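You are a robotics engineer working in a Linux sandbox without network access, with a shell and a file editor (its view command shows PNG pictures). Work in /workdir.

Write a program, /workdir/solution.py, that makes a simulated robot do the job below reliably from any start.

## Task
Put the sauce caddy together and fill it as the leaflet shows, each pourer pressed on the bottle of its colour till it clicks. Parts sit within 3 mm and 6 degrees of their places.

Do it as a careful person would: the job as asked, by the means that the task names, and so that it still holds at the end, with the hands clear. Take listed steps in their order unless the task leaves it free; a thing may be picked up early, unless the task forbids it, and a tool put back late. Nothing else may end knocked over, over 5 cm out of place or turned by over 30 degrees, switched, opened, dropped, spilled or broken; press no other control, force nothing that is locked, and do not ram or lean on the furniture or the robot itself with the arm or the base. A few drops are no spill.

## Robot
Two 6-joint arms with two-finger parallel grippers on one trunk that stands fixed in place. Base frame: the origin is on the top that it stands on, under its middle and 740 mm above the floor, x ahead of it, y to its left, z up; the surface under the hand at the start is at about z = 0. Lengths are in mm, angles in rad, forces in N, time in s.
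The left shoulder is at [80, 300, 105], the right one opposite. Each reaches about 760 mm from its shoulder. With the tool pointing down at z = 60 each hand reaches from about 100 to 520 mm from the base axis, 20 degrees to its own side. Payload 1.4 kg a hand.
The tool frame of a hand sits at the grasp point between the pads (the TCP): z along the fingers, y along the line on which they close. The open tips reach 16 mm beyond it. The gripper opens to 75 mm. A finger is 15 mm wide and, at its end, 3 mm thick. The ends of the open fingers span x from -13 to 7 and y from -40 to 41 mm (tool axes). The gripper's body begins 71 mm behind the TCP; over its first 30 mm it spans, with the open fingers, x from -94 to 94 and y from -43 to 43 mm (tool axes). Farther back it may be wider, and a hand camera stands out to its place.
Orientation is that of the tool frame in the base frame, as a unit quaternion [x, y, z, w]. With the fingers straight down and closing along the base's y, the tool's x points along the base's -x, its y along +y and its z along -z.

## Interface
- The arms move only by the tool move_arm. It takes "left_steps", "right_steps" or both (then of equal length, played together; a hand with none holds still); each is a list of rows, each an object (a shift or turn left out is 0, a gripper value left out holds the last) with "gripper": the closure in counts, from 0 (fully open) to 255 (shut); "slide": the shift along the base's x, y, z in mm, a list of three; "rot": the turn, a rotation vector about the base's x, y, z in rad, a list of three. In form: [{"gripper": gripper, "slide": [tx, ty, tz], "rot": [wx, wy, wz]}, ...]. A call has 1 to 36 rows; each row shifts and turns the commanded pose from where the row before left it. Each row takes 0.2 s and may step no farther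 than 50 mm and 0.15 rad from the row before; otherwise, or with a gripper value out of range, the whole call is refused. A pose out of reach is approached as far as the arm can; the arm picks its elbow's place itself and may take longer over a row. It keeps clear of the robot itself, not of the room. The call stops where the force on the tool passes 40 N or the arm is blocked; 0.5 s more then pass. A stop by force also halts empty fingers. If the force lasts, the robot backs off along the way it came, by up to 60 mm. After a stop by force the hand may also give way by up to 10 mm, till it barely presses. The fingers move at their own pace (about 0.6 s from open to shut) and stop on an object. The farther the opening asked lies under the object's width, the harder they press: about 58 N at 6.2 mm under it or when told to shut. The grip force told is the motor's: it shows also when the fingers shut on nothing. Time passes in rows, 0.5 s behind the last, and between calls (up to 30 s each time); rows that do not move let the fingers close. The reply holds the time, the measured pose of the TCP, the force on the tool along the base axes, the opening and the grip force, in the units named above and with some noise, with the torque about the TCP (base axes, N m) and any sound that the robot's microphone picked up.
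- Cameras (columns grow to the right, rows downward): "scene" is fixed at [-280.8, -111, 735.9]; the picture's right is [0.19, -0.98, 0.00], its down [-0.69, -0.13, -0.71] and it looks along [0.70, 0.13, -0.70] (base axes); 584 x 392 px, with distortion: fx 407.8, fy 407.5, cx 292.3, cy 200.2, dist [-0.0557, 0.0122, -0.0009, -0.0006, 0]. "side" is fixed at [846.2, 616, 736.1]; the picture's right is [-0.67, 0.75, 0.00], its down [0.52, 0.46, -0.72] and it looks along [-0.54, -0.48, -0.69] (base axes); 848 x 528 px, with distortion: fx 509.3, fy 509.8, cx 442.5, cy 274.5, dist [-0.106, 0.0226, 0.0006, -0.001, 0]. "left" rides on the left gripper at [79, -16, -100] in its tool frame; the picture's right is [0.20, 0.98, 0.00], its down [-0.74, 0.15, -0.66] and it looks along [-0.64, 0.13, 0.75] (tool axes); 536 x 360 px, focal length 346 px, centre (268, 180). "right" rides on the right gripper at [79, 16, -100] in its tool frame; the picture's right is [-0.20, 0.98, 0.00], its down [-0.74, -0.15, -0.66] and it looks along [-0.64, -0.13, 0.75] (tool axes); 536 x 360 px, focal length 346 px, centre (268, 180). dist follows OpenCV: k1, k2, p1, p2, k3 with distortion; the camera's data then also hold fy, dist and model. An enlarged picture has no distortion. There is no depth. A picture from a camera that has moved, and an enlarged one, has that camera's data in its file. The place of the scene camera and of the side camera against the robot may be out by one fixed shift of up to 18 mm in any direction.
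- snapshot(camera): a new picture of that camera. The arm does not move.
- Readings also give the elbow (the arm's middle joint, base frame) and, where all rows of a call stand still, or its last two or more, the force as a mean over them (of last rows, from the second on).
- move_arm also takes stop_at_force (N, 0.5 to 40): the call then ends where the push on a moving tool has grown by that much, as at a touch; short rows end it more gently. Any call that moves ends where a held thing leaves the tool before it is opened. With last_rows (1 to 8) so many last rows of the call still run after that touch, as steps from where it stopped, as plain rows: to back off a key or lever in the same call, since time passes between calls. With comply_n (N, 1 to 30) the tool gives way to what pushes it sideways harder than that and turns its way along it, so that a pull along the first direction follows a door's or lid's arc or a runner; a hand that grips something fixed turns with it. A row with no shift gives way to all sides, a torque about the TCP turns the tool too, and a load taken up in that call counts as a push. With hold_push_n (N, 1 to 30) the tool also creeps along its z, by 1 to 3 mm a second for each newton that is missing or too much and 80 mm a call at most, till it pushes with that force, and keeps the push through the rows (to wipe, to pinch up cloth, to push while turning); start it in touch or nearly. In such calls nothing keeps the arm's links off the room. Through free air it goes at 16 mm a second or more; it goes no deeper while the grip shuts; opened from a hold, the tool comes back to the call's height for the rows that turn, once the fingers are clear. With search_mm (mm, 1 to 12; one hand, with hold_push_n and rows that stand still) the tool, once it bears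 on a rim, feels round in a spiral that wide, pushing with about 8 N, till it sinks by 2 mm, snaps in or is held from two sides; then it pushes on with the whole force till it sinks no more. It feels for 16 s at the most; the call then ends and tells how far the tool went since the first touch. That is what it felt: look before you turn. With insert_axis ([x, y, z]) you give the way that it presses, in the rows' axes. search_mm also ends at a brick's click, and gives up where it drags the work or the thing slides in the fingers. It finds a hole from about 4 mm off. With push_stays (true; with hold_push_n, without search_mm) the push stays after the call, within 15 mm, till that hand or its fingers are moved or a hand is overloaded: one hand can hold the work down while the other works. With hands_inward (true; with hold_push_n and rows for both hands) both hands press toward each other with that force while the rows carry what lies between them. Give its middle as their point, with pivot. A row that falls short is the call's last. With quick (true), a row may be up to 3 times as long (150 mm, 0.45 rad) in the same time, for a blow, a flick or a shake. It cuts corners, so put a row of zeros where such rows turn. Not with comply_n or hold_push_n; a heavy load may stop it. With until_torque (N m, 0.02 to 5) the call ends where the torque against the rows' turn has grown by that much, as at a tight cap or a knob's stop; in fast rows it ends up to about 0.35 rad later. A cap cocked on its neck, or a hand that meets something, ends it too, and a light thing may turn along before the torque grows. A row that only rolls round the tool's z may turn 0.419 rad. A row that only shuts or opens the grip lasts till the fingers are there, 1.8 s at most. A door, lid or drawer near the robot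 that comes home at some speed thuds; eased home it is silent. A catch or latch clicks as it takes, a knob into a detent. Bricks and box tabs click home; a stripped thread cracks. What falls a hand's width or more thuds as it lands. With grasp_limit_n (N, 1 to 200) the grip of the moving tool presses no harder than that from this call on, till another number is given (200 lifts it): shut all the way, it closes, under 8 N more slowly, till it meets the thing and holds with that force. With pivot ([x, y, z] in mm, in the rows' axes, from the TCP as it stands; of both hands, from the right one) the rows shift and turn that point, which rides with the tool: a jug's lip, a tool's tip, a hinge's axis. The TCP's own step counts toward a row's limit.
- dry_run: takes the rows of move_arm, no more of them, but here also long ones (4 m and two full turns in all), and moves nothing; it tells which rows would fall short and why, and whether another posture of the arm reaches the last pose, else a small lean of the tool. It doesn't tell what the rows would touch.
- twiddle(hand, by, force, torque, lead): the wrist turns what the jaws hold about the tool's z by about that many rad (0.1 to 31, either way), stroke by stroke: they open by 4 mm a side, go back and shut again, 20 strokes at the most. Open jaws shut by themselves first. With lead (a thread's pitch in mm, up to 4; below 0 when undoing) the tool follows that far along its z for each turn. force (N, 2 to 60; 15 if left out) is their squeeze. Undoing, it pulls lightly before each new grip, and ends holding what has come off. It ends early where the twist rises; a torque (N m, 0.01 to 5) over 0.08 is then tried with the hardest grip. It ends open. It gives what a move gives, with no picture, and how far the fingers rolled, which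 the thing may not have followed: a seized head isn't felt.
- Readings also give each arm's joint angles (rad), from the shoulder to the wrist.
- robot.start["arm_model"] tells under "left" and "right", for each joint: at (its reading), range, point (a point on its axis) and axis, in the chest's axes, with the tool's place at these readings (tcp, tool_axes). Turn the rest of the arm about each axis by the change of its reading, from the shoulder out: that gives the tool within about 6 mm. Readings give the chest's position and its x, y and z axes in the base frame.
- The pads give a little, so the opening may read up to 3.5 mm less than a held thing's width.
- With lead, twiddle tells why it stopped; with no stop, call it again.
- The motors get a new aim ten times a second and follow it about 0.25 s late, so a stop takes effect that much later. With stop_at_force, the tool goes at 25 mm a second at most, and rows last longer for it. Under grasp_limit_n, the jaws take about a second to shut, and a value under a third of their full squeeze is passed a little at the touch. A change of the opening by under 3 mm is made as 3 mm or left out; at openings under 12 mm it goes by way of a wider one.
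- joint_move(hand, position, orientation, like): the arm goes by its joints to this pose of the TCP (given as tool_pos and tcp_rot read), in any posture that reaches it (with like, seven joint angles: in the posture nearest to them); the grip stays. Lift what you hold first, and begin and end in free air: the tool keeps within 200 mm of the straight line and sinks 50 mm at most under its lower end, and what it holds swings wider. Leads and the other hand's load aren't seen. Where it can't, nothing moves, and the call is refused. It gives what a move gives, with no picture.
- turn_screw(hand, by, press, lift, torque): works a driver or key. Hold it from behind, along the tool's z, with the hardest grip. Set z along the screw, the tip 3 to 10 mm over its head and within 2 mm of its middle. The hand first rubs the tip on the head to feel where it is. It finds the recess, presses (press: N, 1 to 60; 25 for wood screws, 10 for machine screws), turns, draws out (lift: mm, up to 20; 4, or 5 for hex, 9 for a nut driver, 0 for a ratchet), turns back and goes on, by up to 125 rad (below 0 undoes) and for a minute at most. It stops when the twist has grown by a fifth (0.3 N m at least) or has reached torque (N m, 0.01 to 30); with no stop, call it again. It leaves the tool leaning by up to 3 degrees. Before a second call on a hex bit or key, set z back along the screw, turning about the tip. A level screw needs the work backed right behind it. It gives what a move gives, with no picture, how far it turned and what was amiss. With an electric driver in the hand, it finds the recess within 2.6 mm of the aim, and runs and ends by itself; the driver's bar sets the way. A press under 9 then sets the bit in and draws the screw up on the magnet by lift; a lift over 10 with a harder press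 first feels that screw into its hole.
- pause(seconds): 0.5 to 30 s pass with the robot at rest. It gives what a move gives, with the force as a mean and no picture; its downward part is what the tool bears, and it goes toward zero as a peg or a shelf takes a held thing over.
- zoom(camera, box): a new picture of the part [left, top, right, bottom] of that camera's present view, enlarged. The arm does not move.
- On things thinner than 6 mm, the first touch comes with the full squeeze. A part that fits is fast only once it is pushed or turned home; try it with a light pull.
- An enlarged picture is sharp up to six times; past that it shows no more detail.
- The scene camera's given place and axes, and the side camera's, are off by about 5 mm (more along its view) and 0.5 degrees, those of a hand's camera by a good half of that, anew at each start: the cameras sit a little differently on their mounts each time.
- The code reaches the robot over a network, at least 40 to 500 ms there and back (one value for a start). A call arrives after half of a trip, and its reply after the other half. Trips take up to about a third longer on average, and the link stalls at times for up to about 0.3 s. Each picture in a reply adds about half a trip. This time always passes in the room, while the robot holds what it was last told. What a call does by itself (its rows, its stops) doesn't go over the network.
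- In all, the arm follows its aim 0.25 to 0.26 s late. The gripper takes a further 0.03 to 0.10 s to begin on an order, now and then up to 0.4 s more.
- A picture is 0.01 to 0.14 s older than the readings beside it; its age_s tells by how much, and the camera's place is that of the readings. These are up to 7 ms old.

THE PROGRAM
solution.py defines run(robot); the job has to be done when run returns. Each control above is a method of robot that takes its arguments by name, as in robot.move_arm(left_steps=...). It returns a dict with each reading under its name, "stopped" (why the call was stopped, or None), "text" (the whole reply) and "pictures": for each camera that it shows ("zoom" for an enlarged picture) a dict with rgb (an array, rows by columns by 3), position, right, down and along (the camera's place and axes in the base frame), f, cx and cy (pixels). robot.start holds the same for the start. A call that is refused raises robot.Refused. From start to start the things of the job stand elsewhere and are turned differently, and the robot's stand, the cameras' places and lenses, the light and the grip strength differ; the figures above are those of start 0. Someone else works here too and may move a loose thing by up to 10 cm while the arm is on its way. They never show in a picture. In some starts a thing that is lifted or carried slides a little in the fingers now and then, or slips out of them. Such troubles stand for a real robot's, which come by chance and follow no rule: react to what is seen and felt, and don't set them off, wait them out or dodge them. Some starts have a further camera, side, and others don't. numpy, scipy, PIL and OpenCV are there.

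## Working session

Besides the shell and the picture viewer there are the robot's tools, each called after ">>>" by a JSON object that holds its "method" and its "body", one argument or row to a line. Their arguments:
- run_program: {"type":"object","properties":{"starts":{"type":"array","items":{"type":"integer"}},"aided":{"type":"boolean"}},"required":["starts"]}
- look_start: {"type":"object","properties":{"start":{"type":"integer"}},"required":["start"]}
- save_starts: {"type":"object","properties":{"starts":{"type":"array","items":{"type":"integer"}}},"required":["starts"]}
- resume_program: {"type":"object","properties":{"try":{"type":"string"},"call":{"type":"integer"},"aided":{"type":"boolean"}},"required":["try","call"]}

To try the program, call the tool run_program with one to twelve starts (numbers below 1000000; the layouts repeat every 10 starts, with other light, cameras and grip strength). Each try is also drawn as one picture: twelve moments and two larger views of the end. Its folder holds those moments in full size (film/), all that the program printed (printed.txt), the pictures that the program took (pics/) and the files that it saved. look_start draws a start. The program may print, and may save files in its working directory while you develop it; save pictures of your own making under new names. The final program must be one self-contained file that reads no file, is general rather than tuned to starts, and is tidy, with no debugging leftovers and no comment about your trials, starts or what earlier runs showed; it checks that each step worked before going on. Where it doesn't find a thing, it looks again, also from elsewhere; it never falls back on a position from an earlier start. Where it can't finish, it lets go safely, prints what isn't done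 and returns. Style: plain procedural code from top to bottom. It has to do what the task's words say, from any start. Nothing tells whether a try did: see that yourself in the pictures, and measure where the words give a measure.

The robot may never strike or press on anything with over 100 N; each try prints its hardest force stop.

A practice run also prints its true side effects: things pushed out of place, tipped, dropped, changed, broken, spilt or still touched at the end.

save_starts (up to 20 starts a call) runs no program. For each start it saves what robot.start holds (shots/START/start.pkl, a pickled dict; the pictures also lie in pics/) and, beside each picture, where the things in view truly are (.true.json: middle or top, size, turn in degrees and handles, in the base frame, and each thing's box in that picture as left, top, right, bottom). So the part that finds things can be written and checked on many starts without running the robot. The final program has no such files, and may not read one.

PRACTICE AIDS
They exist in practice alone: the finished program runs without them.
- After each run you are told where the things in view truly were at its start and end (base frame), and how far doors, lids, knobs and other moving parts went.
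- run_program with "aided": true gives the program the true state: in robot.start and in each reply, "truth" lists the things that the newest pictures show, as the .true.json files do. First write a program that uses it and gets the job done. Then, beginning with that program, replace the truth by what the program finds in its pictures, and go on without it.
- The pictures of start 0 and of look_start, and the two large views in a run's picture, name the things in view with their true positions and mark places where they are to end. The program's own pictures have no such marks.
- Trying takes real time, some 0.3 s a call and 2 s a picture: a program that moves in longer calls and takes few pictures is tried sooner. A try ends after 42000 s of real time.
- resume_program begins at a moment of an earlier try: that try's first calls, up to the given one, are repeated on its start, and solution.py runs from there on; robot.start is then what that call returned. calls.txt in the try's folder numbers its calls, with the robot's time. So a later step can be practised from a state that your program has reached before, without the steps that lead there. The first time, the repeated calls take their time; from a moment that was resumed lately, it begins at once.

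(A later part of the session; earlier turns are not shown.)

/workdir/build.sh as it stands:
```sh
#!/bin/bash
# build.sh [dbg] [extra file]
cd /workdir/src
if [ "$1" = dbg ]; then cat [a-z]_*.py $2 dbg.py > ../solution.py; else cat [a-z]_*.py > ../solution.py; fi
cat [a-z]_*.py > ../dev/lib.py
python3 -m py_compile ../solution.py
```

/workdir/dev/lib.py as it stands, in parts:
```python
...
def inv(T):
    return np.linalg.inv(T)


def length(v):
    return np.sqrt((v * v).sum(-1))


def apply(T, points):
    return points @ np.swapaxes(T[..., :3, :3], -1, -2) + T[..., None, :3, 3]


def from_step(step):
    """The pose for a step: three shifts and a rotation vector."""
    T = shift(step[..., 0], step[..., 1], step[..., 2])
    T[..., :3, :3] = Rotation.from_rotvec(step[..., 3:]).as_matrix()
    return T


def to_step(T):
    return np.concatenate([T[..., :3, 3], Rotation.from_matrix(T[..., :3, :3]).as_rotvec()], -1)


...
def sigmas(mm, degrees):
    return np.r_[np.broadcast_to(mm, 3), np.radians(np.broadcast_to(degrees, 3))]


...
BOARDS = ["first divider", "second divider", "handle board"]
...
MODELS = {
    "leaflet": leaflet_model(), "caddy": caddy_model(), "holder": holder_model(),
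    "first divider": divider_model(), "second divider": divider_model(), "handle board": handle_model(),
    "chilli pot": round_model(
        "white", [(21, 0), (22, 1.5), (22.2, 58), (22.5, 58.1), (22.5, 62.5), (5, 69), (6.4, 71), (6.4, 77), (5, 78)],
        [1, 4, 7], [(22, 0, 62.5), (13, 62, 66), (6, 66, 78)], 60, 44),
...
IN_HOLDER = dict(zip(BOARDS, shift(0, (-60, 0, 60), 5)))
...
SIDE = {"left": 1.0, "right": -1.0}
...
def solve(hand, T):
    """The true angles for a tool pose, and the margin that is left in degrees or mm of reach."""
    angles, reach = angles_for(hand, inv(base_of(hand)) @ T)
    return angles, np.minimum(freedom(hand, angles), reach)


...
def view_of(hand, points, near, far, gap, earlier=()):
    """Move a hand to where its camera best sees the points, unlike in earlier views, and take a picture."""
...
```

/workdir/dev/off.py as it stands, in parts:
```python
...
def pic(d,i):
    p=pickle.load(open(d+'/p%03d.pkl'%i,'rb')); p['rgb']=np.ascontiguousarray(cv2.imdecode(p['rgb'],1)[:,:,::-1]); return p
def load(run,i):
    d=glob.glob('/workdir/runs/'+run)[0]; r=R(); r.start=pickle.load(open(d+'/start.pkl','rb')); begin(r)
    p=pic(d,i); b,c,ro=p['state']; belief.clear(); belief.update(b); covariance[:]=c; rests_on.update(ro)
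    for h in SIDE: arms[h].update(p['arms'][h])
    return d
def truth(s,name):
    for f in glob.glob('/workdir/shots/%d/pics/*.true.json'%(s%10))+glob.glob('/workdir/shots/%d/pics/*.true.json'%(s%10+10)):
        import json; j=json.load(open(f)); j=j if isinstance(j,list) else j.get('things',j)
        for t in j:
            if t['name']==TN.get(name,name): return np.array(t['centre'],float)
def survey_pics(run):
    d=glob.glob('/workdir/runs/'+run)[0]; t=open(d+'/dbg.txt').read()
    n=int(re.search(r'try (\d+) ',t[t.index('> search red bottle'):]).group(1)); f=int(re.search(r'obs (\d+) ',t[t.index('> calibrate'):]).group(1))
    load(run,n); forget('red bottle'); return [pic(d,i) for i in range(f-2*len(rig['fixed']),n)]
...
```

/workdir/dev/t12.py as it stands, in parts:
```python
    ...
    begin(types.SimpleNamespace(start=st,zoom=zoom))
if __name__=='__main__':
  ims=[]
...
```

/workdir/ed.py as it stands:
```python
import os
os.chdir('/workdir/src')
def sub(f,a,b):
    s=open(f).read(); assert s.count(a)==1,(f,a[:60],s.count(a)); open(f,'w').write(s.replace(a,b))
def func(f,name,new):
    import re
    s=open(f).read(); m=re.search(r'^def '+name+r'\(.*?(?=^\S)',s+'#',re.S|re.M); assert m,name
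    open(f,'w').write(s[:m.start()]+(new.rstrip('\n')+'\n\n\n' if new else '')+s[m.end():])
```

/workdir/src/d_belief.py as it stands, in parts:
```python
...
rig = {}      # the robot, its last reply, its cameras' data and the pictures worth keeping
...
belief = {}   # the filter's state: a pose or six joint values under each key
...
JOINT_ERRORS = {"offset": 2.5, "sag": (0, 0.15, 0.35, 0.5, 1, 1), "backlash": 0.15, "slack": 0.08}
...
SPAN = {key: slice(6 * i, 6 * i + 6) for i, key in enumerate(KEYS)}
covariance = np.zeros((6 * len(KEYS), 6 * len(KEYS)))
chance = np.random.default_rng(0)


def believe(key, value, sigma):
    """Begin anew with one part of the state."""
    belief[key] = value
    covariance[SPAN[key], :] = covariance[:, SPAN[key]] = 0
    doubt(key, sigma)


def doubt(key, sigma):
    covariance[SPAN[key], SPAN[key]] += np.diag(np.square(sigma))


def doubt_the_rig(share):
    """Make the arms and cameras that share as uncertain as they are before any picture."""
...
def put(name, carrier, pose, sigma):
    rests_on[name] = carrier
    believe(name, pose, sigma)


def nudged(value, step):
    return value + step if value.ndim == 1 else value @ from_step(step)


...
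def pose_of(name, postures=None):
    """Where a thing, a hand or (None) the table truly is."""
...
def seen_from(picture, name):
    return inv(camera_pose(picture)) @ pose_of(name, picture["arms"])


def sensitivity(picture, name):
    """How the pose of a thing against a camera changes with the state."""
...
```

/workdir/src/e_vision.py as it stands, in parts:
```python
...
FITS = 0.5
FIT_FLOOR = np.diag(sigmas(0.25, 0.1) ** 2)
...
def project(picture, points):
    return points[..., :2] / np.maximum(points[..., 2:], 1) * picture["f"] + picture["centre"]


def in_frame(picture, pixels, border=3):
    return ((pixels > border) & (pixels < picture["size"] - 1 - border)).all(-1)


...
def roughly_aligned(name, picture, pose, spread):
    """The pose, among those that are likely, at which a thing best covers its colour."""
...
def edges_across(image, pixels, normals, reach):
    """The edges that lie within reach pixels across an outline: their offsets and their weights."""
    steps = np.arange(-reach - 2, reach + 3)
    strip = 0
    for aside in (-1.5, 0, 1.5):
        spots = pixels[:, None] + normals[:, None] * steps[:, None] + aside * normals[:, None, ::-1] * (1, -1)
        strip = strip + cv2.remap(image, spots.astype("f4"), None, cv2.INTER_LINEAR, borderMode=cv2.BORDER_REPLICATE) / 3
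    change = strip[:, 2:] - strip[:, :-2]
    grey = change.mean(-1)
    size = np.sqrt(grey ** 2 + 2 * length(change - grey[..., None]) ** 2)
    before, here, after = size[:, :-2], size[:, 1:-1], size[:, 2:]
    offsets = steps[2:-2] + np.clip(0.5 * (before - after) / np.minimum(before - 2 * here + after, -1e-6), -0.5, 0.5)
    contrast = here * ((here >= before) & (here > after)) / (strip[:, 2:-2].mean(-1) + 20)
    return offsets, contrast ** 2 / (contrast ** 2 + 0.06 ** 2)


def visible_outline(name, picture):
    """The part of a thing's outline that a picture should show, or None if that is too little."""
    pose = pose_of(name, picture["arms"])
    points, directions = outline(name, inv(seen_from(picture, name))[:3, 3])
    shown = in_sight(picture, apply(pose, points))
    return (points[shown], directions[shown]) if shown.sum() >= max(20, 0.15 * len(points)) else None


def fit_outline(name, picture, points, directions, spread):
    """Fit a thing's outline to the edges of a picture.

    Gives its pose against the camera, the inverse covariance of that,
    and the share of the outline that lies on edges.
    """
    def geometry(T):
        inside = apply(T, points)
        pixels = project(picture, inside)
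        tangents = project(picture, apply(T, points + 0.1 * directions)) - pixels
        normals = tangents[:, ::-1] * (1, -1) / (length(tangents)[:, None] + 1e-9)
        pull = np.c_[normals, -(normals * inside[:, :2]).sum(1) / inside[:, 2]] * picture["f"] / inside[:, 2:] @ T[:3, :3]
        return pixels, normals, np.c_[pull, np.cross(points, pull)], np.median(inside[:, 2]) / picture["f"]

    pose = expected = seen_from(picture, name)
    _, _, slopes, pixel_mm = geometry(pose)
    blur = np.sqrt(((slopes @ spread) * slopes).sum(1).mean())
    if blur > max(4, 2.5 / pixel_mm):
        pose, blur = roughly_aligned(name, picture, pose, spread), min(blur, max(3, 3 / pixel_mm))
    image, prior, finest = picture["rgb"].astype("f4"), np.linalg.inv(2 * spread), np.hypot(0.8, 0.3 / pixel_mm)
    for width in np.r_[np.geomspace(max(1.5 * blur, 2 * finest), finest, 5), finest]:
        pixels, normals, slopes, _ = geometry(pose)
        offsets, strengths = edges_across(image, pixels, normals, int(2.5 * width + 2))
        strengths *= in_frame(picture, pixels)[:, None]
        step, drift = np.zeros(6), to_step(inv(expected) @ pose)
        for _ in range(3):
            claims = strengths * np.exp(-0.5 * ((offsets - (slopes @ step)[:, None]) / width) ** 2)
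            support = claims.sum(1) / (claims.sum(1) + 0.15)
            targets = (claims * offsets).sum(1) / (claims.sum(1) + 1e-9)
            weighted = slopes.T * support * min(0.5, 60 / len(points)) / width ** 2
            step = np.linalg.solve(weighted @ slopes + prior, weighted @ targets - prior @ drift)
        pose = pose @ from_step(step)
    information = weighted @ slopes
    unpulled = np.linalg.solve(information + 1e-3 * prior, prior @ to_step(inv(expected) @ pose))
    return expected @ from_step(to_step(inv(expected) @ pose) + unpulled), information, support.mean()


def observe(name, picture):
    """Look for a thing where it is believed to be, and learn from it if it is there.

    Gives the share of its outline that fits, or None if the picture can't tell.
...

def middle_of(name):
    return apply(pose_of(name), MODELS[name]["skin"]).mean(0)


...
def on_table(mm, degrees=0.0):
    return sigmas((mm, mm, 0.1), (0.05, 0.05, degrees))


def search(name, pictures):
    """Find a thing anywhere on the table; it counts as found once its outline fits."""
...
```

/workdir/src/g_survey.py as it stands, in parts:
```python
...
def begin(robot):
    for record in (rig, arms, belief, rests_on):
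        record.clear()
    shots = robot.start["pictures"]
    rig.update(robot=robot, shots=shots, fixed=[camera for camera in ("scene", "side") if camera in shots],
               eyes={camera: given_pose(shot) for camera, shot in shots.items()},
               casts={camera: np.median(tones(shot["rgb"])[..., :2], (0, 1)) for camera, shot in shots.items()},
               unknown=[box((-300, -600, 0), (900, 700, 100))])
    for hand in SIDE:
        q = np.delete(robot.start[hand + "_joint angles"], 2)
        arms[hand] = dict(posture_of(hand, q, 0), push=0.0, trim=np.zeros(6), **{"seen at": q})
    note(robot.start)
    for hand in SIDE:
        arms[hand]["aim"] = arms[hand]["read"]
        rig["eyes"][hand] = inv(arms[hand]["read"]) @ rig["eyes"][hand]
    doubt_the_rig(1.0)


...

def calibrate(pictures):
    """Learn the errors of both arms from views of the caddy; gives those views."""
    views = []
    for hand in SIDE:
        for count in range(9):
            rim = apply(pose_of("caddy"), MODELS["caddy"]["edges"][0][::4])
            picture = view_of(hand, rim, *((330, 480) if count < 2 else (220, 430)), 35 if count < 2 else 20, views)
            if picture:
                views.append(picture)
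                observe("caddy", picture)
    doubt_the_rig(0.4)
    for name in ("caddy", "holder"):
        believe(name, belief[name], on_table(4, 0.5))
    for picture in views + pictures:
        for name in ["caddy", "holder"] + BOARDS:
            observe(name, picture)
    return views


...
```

View /workdir/m.png

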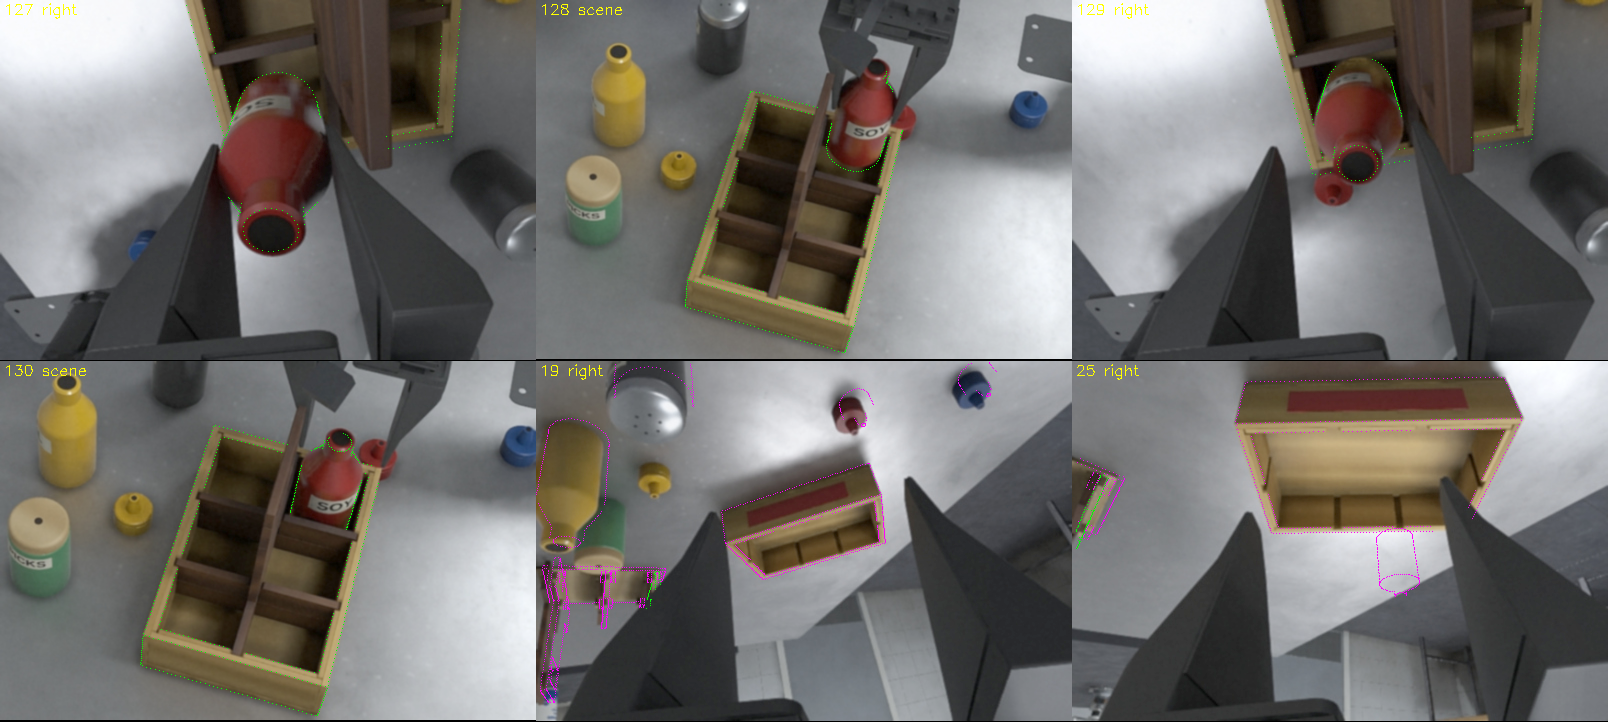

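```bash
cd /workdir; cat > e_tmp.py <<'EOF'
from ed import *
func('e_vision.py','fit_outline','''def fit_outline(name, picture, points, directions, spread):
    """Fit a thing's outline to the edges of a picture, from several first guesses.

    Gives its pose against the camera, the inverse covariance of that,
    and the share of the outline that lies on edges.
    """
    def geometry(T):
        inside = apply(T, points)
        pixels = project(picture, inside)
        tangents = project(picture, apply(T, points + 0.1 * directions)) - pixels
        normals = tangents[:, ::-1] * (1, -1) / (length(tangents)[:, None] + 1e-9)
        pull = np.c_[normals, -(normals * inside[:, :2]).sum(1) / inside[:, 2]] * picture["f"] / inside[:, 2:] @ T[:3, :3]
        return pixels, normals, np.c_[pull, np.cross(points, pull)]

    def descend(pose, widest):
        for width in np.r_[np.geomspace(max(widest, 1.5 * finest), finest, 5), finest]:
            pixels, normals, slopes = geometry(pose)
            offsets, strengths = edges_across(picture["rgb"], pixels, normals, int(2.5 * width + 2))
            strengths *= in_frame(picture, pixels)[:, None]
            step, drift = np.zeros(6), to_step(inv(expected) @ pose)
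            for _ in range(3):
                claims = strengths * np.exp(-0.5 * ((offsets - (slopes @ step)[:, None]) / width) ** 2)
                support = claims.sum(1) / (claims.sum(1) + 0.15)
                targets = (claims * offsets).sum(1) / (claims.sum(1) + 1e-9)
                weighted = slopes.T * support * min(0.5, 60 / len(points)) / width ** 2
                step = np.linalg.solve(weighted @ slopes + prior, weighted @ targets - prior @ drift)
            pose = pose @ from_step(step)
        drift = to_step(inv(expected) @ pose)
        return support.mean() - 0.002 * drift @ prior @ drift, drift, weighted @ slopes, support.mean()

    def smear(uncertainty):
        slopes = geometry(expected)[2]
        return np.sqrt(((slopes @ uncertainty) * slopes).sum(1).mean())

    first = expected = seen_from(picture, name)
    pixel_mm = np.median(apply(expected, points)[:, 2]) / picture["f"]
    blur, prior, finest = smear(spread), np.linalg.inv(3 * spread), np.hypot(0.8, 0.3 / pixel_mm)
    rough = blur > max(4, 2.5 / pixel_mm)
    if rough:
        first = roughly_aligned(name, picture, expected, spread)
    best = descend(first, 1.5 * min(blur, max(3, 3 / pixel_mm)))
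    for _ in range(14 if rough else 4):
        if best[3] < 0.82:
            jump = chance.multivariate_normal(np.zeros(6), spread)
            jump *= min(3, chance.uniform(1.5, 6) / pixel_mm / smear(np.outer(jump, jump)))
            best = max(best, descend(expected @ from_step(best[1] + jump), 2 / pixel_mm), key=lambda fit: fit[0])
    _, drift, information, support = best
    unpulled = np.linalg.solve(information + 1e-2 * prior, prior @ drift)
    return expected @ from_step(drift + unpulled), information, support
''')
sub('e_vision.py','''        strip = strip + cv2.remap(image, spots.astype("f4"), None, cv2.INTER_LINEAR, borderMode=cv2.BORDER_REPLICATE) / 3''','''        strip = strip + cv2.remap(image, spots.astype("f4"), None, cv2.INTER_LINEAR, borderMode=cv2.BORDER_REPLICATE) / np.float32(3)''')
sub('e_vision.py','''def middle_of(name):
    return apply(pose_of(name), MODELS[name]["skin"]).mean(0)
''','''def adjust(names, pictures, spread):
    """Find the errors of the rig and the poses of these things anew, so that they agree with all the pictures at once.

    The spread is how far a thing may be from where a picture is now expected to show it, in mm and degrees.
    """
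    for hand in SIDE:
        belief[hand, "slack"] = np.zeros(6)
    sightings = []
    for picture in pictures:
        for name in names:
            lines = visible_outline(name, picture)
            if lines:
                slope = sensitivity(picture, name)
                leeway = np.diag(sigmas(*spread) ** 2) if spread else slope @ covariance @ slope.T + FIT_FLOOR
                pose, information, support = fit_outline(name, picture, *lines, leeway)
                if support > FITS + 0.1:
                    sightings.append((name, picture, pose, information))
    firm = np.flatnonzero(first_doubts > 0)
    slack = np.r_[tuple(SPAN[hand, "slack"] for hand in SIDE)]
    free = np.setdiff1d(firm, slack)
    for limit in (300, 60, 20, 10, 10):
        offset = np.zeros(len(covariance))
        for key, first in first_belief.items():
            offset[SPAN[key]] = belief[key] - first if first.ndim == 1 else to_step(inv(first) @ belief[key])
        total, pull = np.diag(1 / first_doubts[free] ** 2), -offset[free] / first_doubts[free] ** 2
        for name, picture, pose, information in sightings:
            slope, miss = sensitivity(picture, name), to_step(inv(seen_from(picture, name)) @ pose)
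            noise = FIT_FLOOR + slope[:, slack] * first_doubts[slack] ** 2 @ slope[:, slack].T
            weight = information @ np.linalg.inv(np.eye(6) + noise @ information)
            weighted = slope[:, free].T @ weight / (1 + miss @ weight @ miss / limit)
            total, pull = total + weighted @ slope[:, free], pull + weighted @ miss
            if limit == 10: rig.setdefault('res', {})[picture['id'], name] = miss @ weight @ miss
        step = np.zeros(len(covariance))
        step[free] = np.linalg.solve(total, pull)
        for key in belief:
            belief[key] = nudged(belief[key], step[SPAN[key]])
    covariance[:] = np.diag(first_doubts ** 2)
    covariance[np.ix_(free, free)] = 2 * np.linalg.inv(total)
''')
func('d_belief.py','believe','''def believe(key, value, sigma):
    """Begin anew with one part of the state."""
    belief[key] = first_belief[key] = value
    first_doubts[SPAN[key]] = sigma
    covariance[SPAN[key], :] = covariance[:, SPAN[key]] = 0
    doubt(key, sigma)
''')
func('d_belief.py','doubt_the_rig','''def doubt_the_rig():
    """How uncertain the arms and cameras are before any picture."""
    believe("stand", np.eye(4), sigmas(5, 1))
    for camera in ("scene", "side"):
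        believe(camera, np.eye(4), sigmas(10, 0.5))
    for hand in SIDE:
        believe((hand, "mount"), np.eye(4), sigmas(0.7, 0.2))
        believe((hand, "eye"), np.eye(4), sigmas(2.5, 0.35))
        for error, size in JOINT_ERRORS.items():
            believe((hand, error), np.zeros(6), np.radians(size) * np.ones(6))
''')
sub('d_belief.py','chance = np','first_belief, first_doubts = {}, np.zeros(len(covariance))  # what was believed before any fit\nchance = np')
sub('g_survey.py','doubt_the_rig(1.0)','doubt_the_rig()')
func('g_survey.py','calibrate','''def calibrate(pictures):
    """Learn the errors of both arms from views of the caddy; gives those views."""
    views = []
    for hand in SIDE:
        for count in range(9):
            rim = apply(pose_of("caddy"), MODELS["caddy"]["edges"][0][::4])
            picture = view_of(hand, rim, *((330, 480) if count < 2 else (220, 430)), 35 if count < 2 else 20, views)
            if picture:
                views.append(picture)
                observe("caddy", picture)
    return views
''')
EOF
python3 e_tmp.py; ./build.sh dbg; cd dev; cat > t19.py <<'EOF'
from off import *
import sys,time,collections
def fresh(run):
    d=glob.glob('/workdir/runs/'+run)[0]; t=open(d+'/dbg.txt').read()
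    n=int(re.search(r'(?:obs|try) (\d+) ',t[t.index('> search red bottle'):]).group(1)) ; f=int(re.search(r'obs (\d+) ',t[t.index('> calibrate'):]).group(1))
    load(run,f); k=2*len(rig['fixed']); P=[pic(d,i) for i in range(f-k,f+18+6*len(rig['fixed'])+4) if glob.glob(d+'/p%03d.pkl'%i)]
    b=dict(belief); ro=dict(rests_on); doubt_the_rig()
    for n in ('caddy','holder'): put(n,None,b[n],on_table(20,5))
    for n,p in IN_HOLDER.items(): put(n,'holder',p,sigmas((2, 0.5, 0.2), (1, 0.1, 0.4)))
    return P,k
if __name__=='__main__':
  for run in sys.argv[1:]:
    P,k=fresh(run); t0=time.time(); s=int(run.split('start')[1]); print(run)
    for p in P[:k]: observe('caddy',p); observe('holder',p)
    S=[]
    for p in P[k:k+18]:
        l=visible_outline('caddy',p); sl=sensitivity(p,'caddy'); S.append(fit_outline('caddy',p,*l,sl@covariance@sl.T+FIT_FLOOR)[2] if l else 0)
    print(' first sup',np.array(S),'%.0fs'%(time.time()-t0))
    for names,sp in ((['caddy'],None),(['caddy','holder']+BOARDS,(2.5,1)),(['caddy','holder']+BOARDS,(1,.4))):
        rig['res']={}; adjust(names,P,sp); R_=rig['res']
        print(' caddy d2',[int(R_.get((p['id'],'caddy'),-1)) for p in P if p['camera'] in SIDE],'others n',sum(n!='caddy' for _,n in R_),np.percentile([v for (_,n),v in R_.items() if n!='caddy']+[0],(50,75,90)),'%.0fs'%(time.time()-t0))
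    print(' err',[(pose_of(n)[:2,3]-truth(s,n)[:2]).round(1) for n in ('caddy','holder')])
    for h in SIDE: print(' ',h,*['%s %s'%(e,np.degrees(belief[h,e]).round(2).tolist()) for e in list(JOINT_ERRORS)[:3]],(to_step(belief[h,'eye'])*[1,1,1,57,57,57]).round(1))
EOF
(python3 t19.py 013_start29 > /tmp/a.txt 2>&1 & python3 t19.py 013_start38 > /tmp/b.txt 2>&1; wait); cat /tmp/a.txt /tmp/b.txt
```

```text
013_start29
 first sup [0.79 0.83 0.85 0.82 0.48 0.79 0.83 0.76 0.56 0.78 0.77 0.81 0.81 0.83 0.79 0.83 0.82 0.81] 4s
 caddy d2 [1, 2, 0, -1, -1, 200, 1, 0, 524, 1, 0, 14, 1, 1, 1, 0, 0, 0, 303, -1, -1, -1] others n 0 [0. 0. 0.] 9s
 caddy d2 [2, 1, 1, 4, 0, 6, 2, 1, 2, 1, 3, 13, 3, 2, 1, 0, 2, 3, 2, -1, -1, -1] others n 68 [  7.17  32.21 182.19] 16s
 caddy d2 [1, 1, 0, 2, 0, 1, 2, 0, 3, 0, 2, 10, 2, 1, 0, 0, 1, 0, 3, -1, -1, -1] others n 73 [2.43 3.63 5.11] 23s
 err [array([-2.6, -3.5]), array([-1.4, -4.6])]
  left offset [-1.41, 0.15, -0.08, 0.83, -0.5, 1.48] sag [0.0, 0.02, 0.08, 0.27, 0.3, -0.0] backlash [-0.07, 0.25, -0.0, 0.0, 0.1, -0.0] [-1.1  2.3  1.8  0.1 -0.1 -0. ]
  right offset [0.84, 0.24, -0.72, -0.88, 0.24, -1.17] sag [0.0, 0.03, 0.09, 0.0, 0.68, 0.0] backlash [-0.07, 0.0, -0.0, -0.0, 0.03, 0.0] [-1.7  0.4 -0.6  0.2 -0.1 -0. ]
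013_start38
 first sup [0.8  0.81 0.81 0.78 0.78 0.56 0.82 0.77 0.8  0.72 0.74 0.68 0.71 0.82 0.82 0.83 0.62 0.8 ] 5s
 caddy d2 [502, 4, 3, 35, 2, -1, 1, 73, 53, 3, 5, 213, 12, 144, 3, 1, 73, 1, -1, 1, -1, -1] others n 0 [0. 0. 0.] 10s
 caddy d2 [1, 1, 3, 2, 1, 6, 1, 1, 2, 5, 1, 5, 5, 5, 2, 1, 1, 2, -1, 2, -1, -1] others n 73 [ 6.34 10.86 20.7 ] 18s
 caddy d2 [1, 1, 3, 1, 2, 5, 1, 1, 1, 4, 1, 3, 3, 4, 1, 1, 1, 2, -1, 3, -1, -1] others n 72 [ 3.64  6.71 10.05] 25s
 err [array([0.2, 5.4]), array([1.5, 5.2])]
  left offset [0.63, 0.64, -0.63, -1.06, -0.44, 0.37] sag [0.0, 0.02, 0.05, -0.03, 0.64, 0.01] backlash [-0.02, 0.23, -0.0, 0.01, 0.08, 0.0] [-0.9 -0.1  2.   0.2 -0.1 -0.1]
  right offset [-0.69, 0.46, -0.16, 0.7, 1.28, -4.38] sag [0.0, 0.04, 0.15, 0.27, 0.53, 0.0] backlash [-0.0, 0.0, -0.0, 0.0, 0.1, 0.0] [-0.2  0.1  4.4  0.2  0.1  0. ]
```

```bash
cd /workdir && wc -l src/*.py && cat build.sh && cat ed.py
```

```text
  132 src/a_head.py
  164 src/b_things.py
   77 src/c_arms.py
  152 src/d_belief.py
   67 src/dbg.py
  406 src/e_vision.py
  223 src/f_motion.py
  109 src/g_survey.py
  249 src/h_plan.py
  186 src/i_skills.py
   83 src/z_run.py
 1848 total
#!/bin/bash
# build.sh [dbg] [extra file]
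cd /workdir/src
if [ "$1" = dbg ]; then cat [a-z]_*.py $2 dbg.py > ../solution.py; else cat [a-z]_*.py > ../solution.py; fi
cat [a-z]_*.py > ../dev/lib.py
python3 -m py_compile ../solution.py
import os
os.chdir('/workdir/src')
def sub(f,a,b):
    s=open(f).read(); assert s.count(a)==1,(f,a[:60],s.count(a)); open(f,'w').write(s.replace(a,b))
def func(f,name,new):
    import re
    s=open(f).read(); m=re.search(r'^def '+name+r'\(.*?(?=^\S)',s+'#',re.S|re.M); assert m,name
    open(f,'w').write(s[:m.start()]+(new.rstrip('\n')+'\n\n\n' if new else '')+s[m.end():])
```

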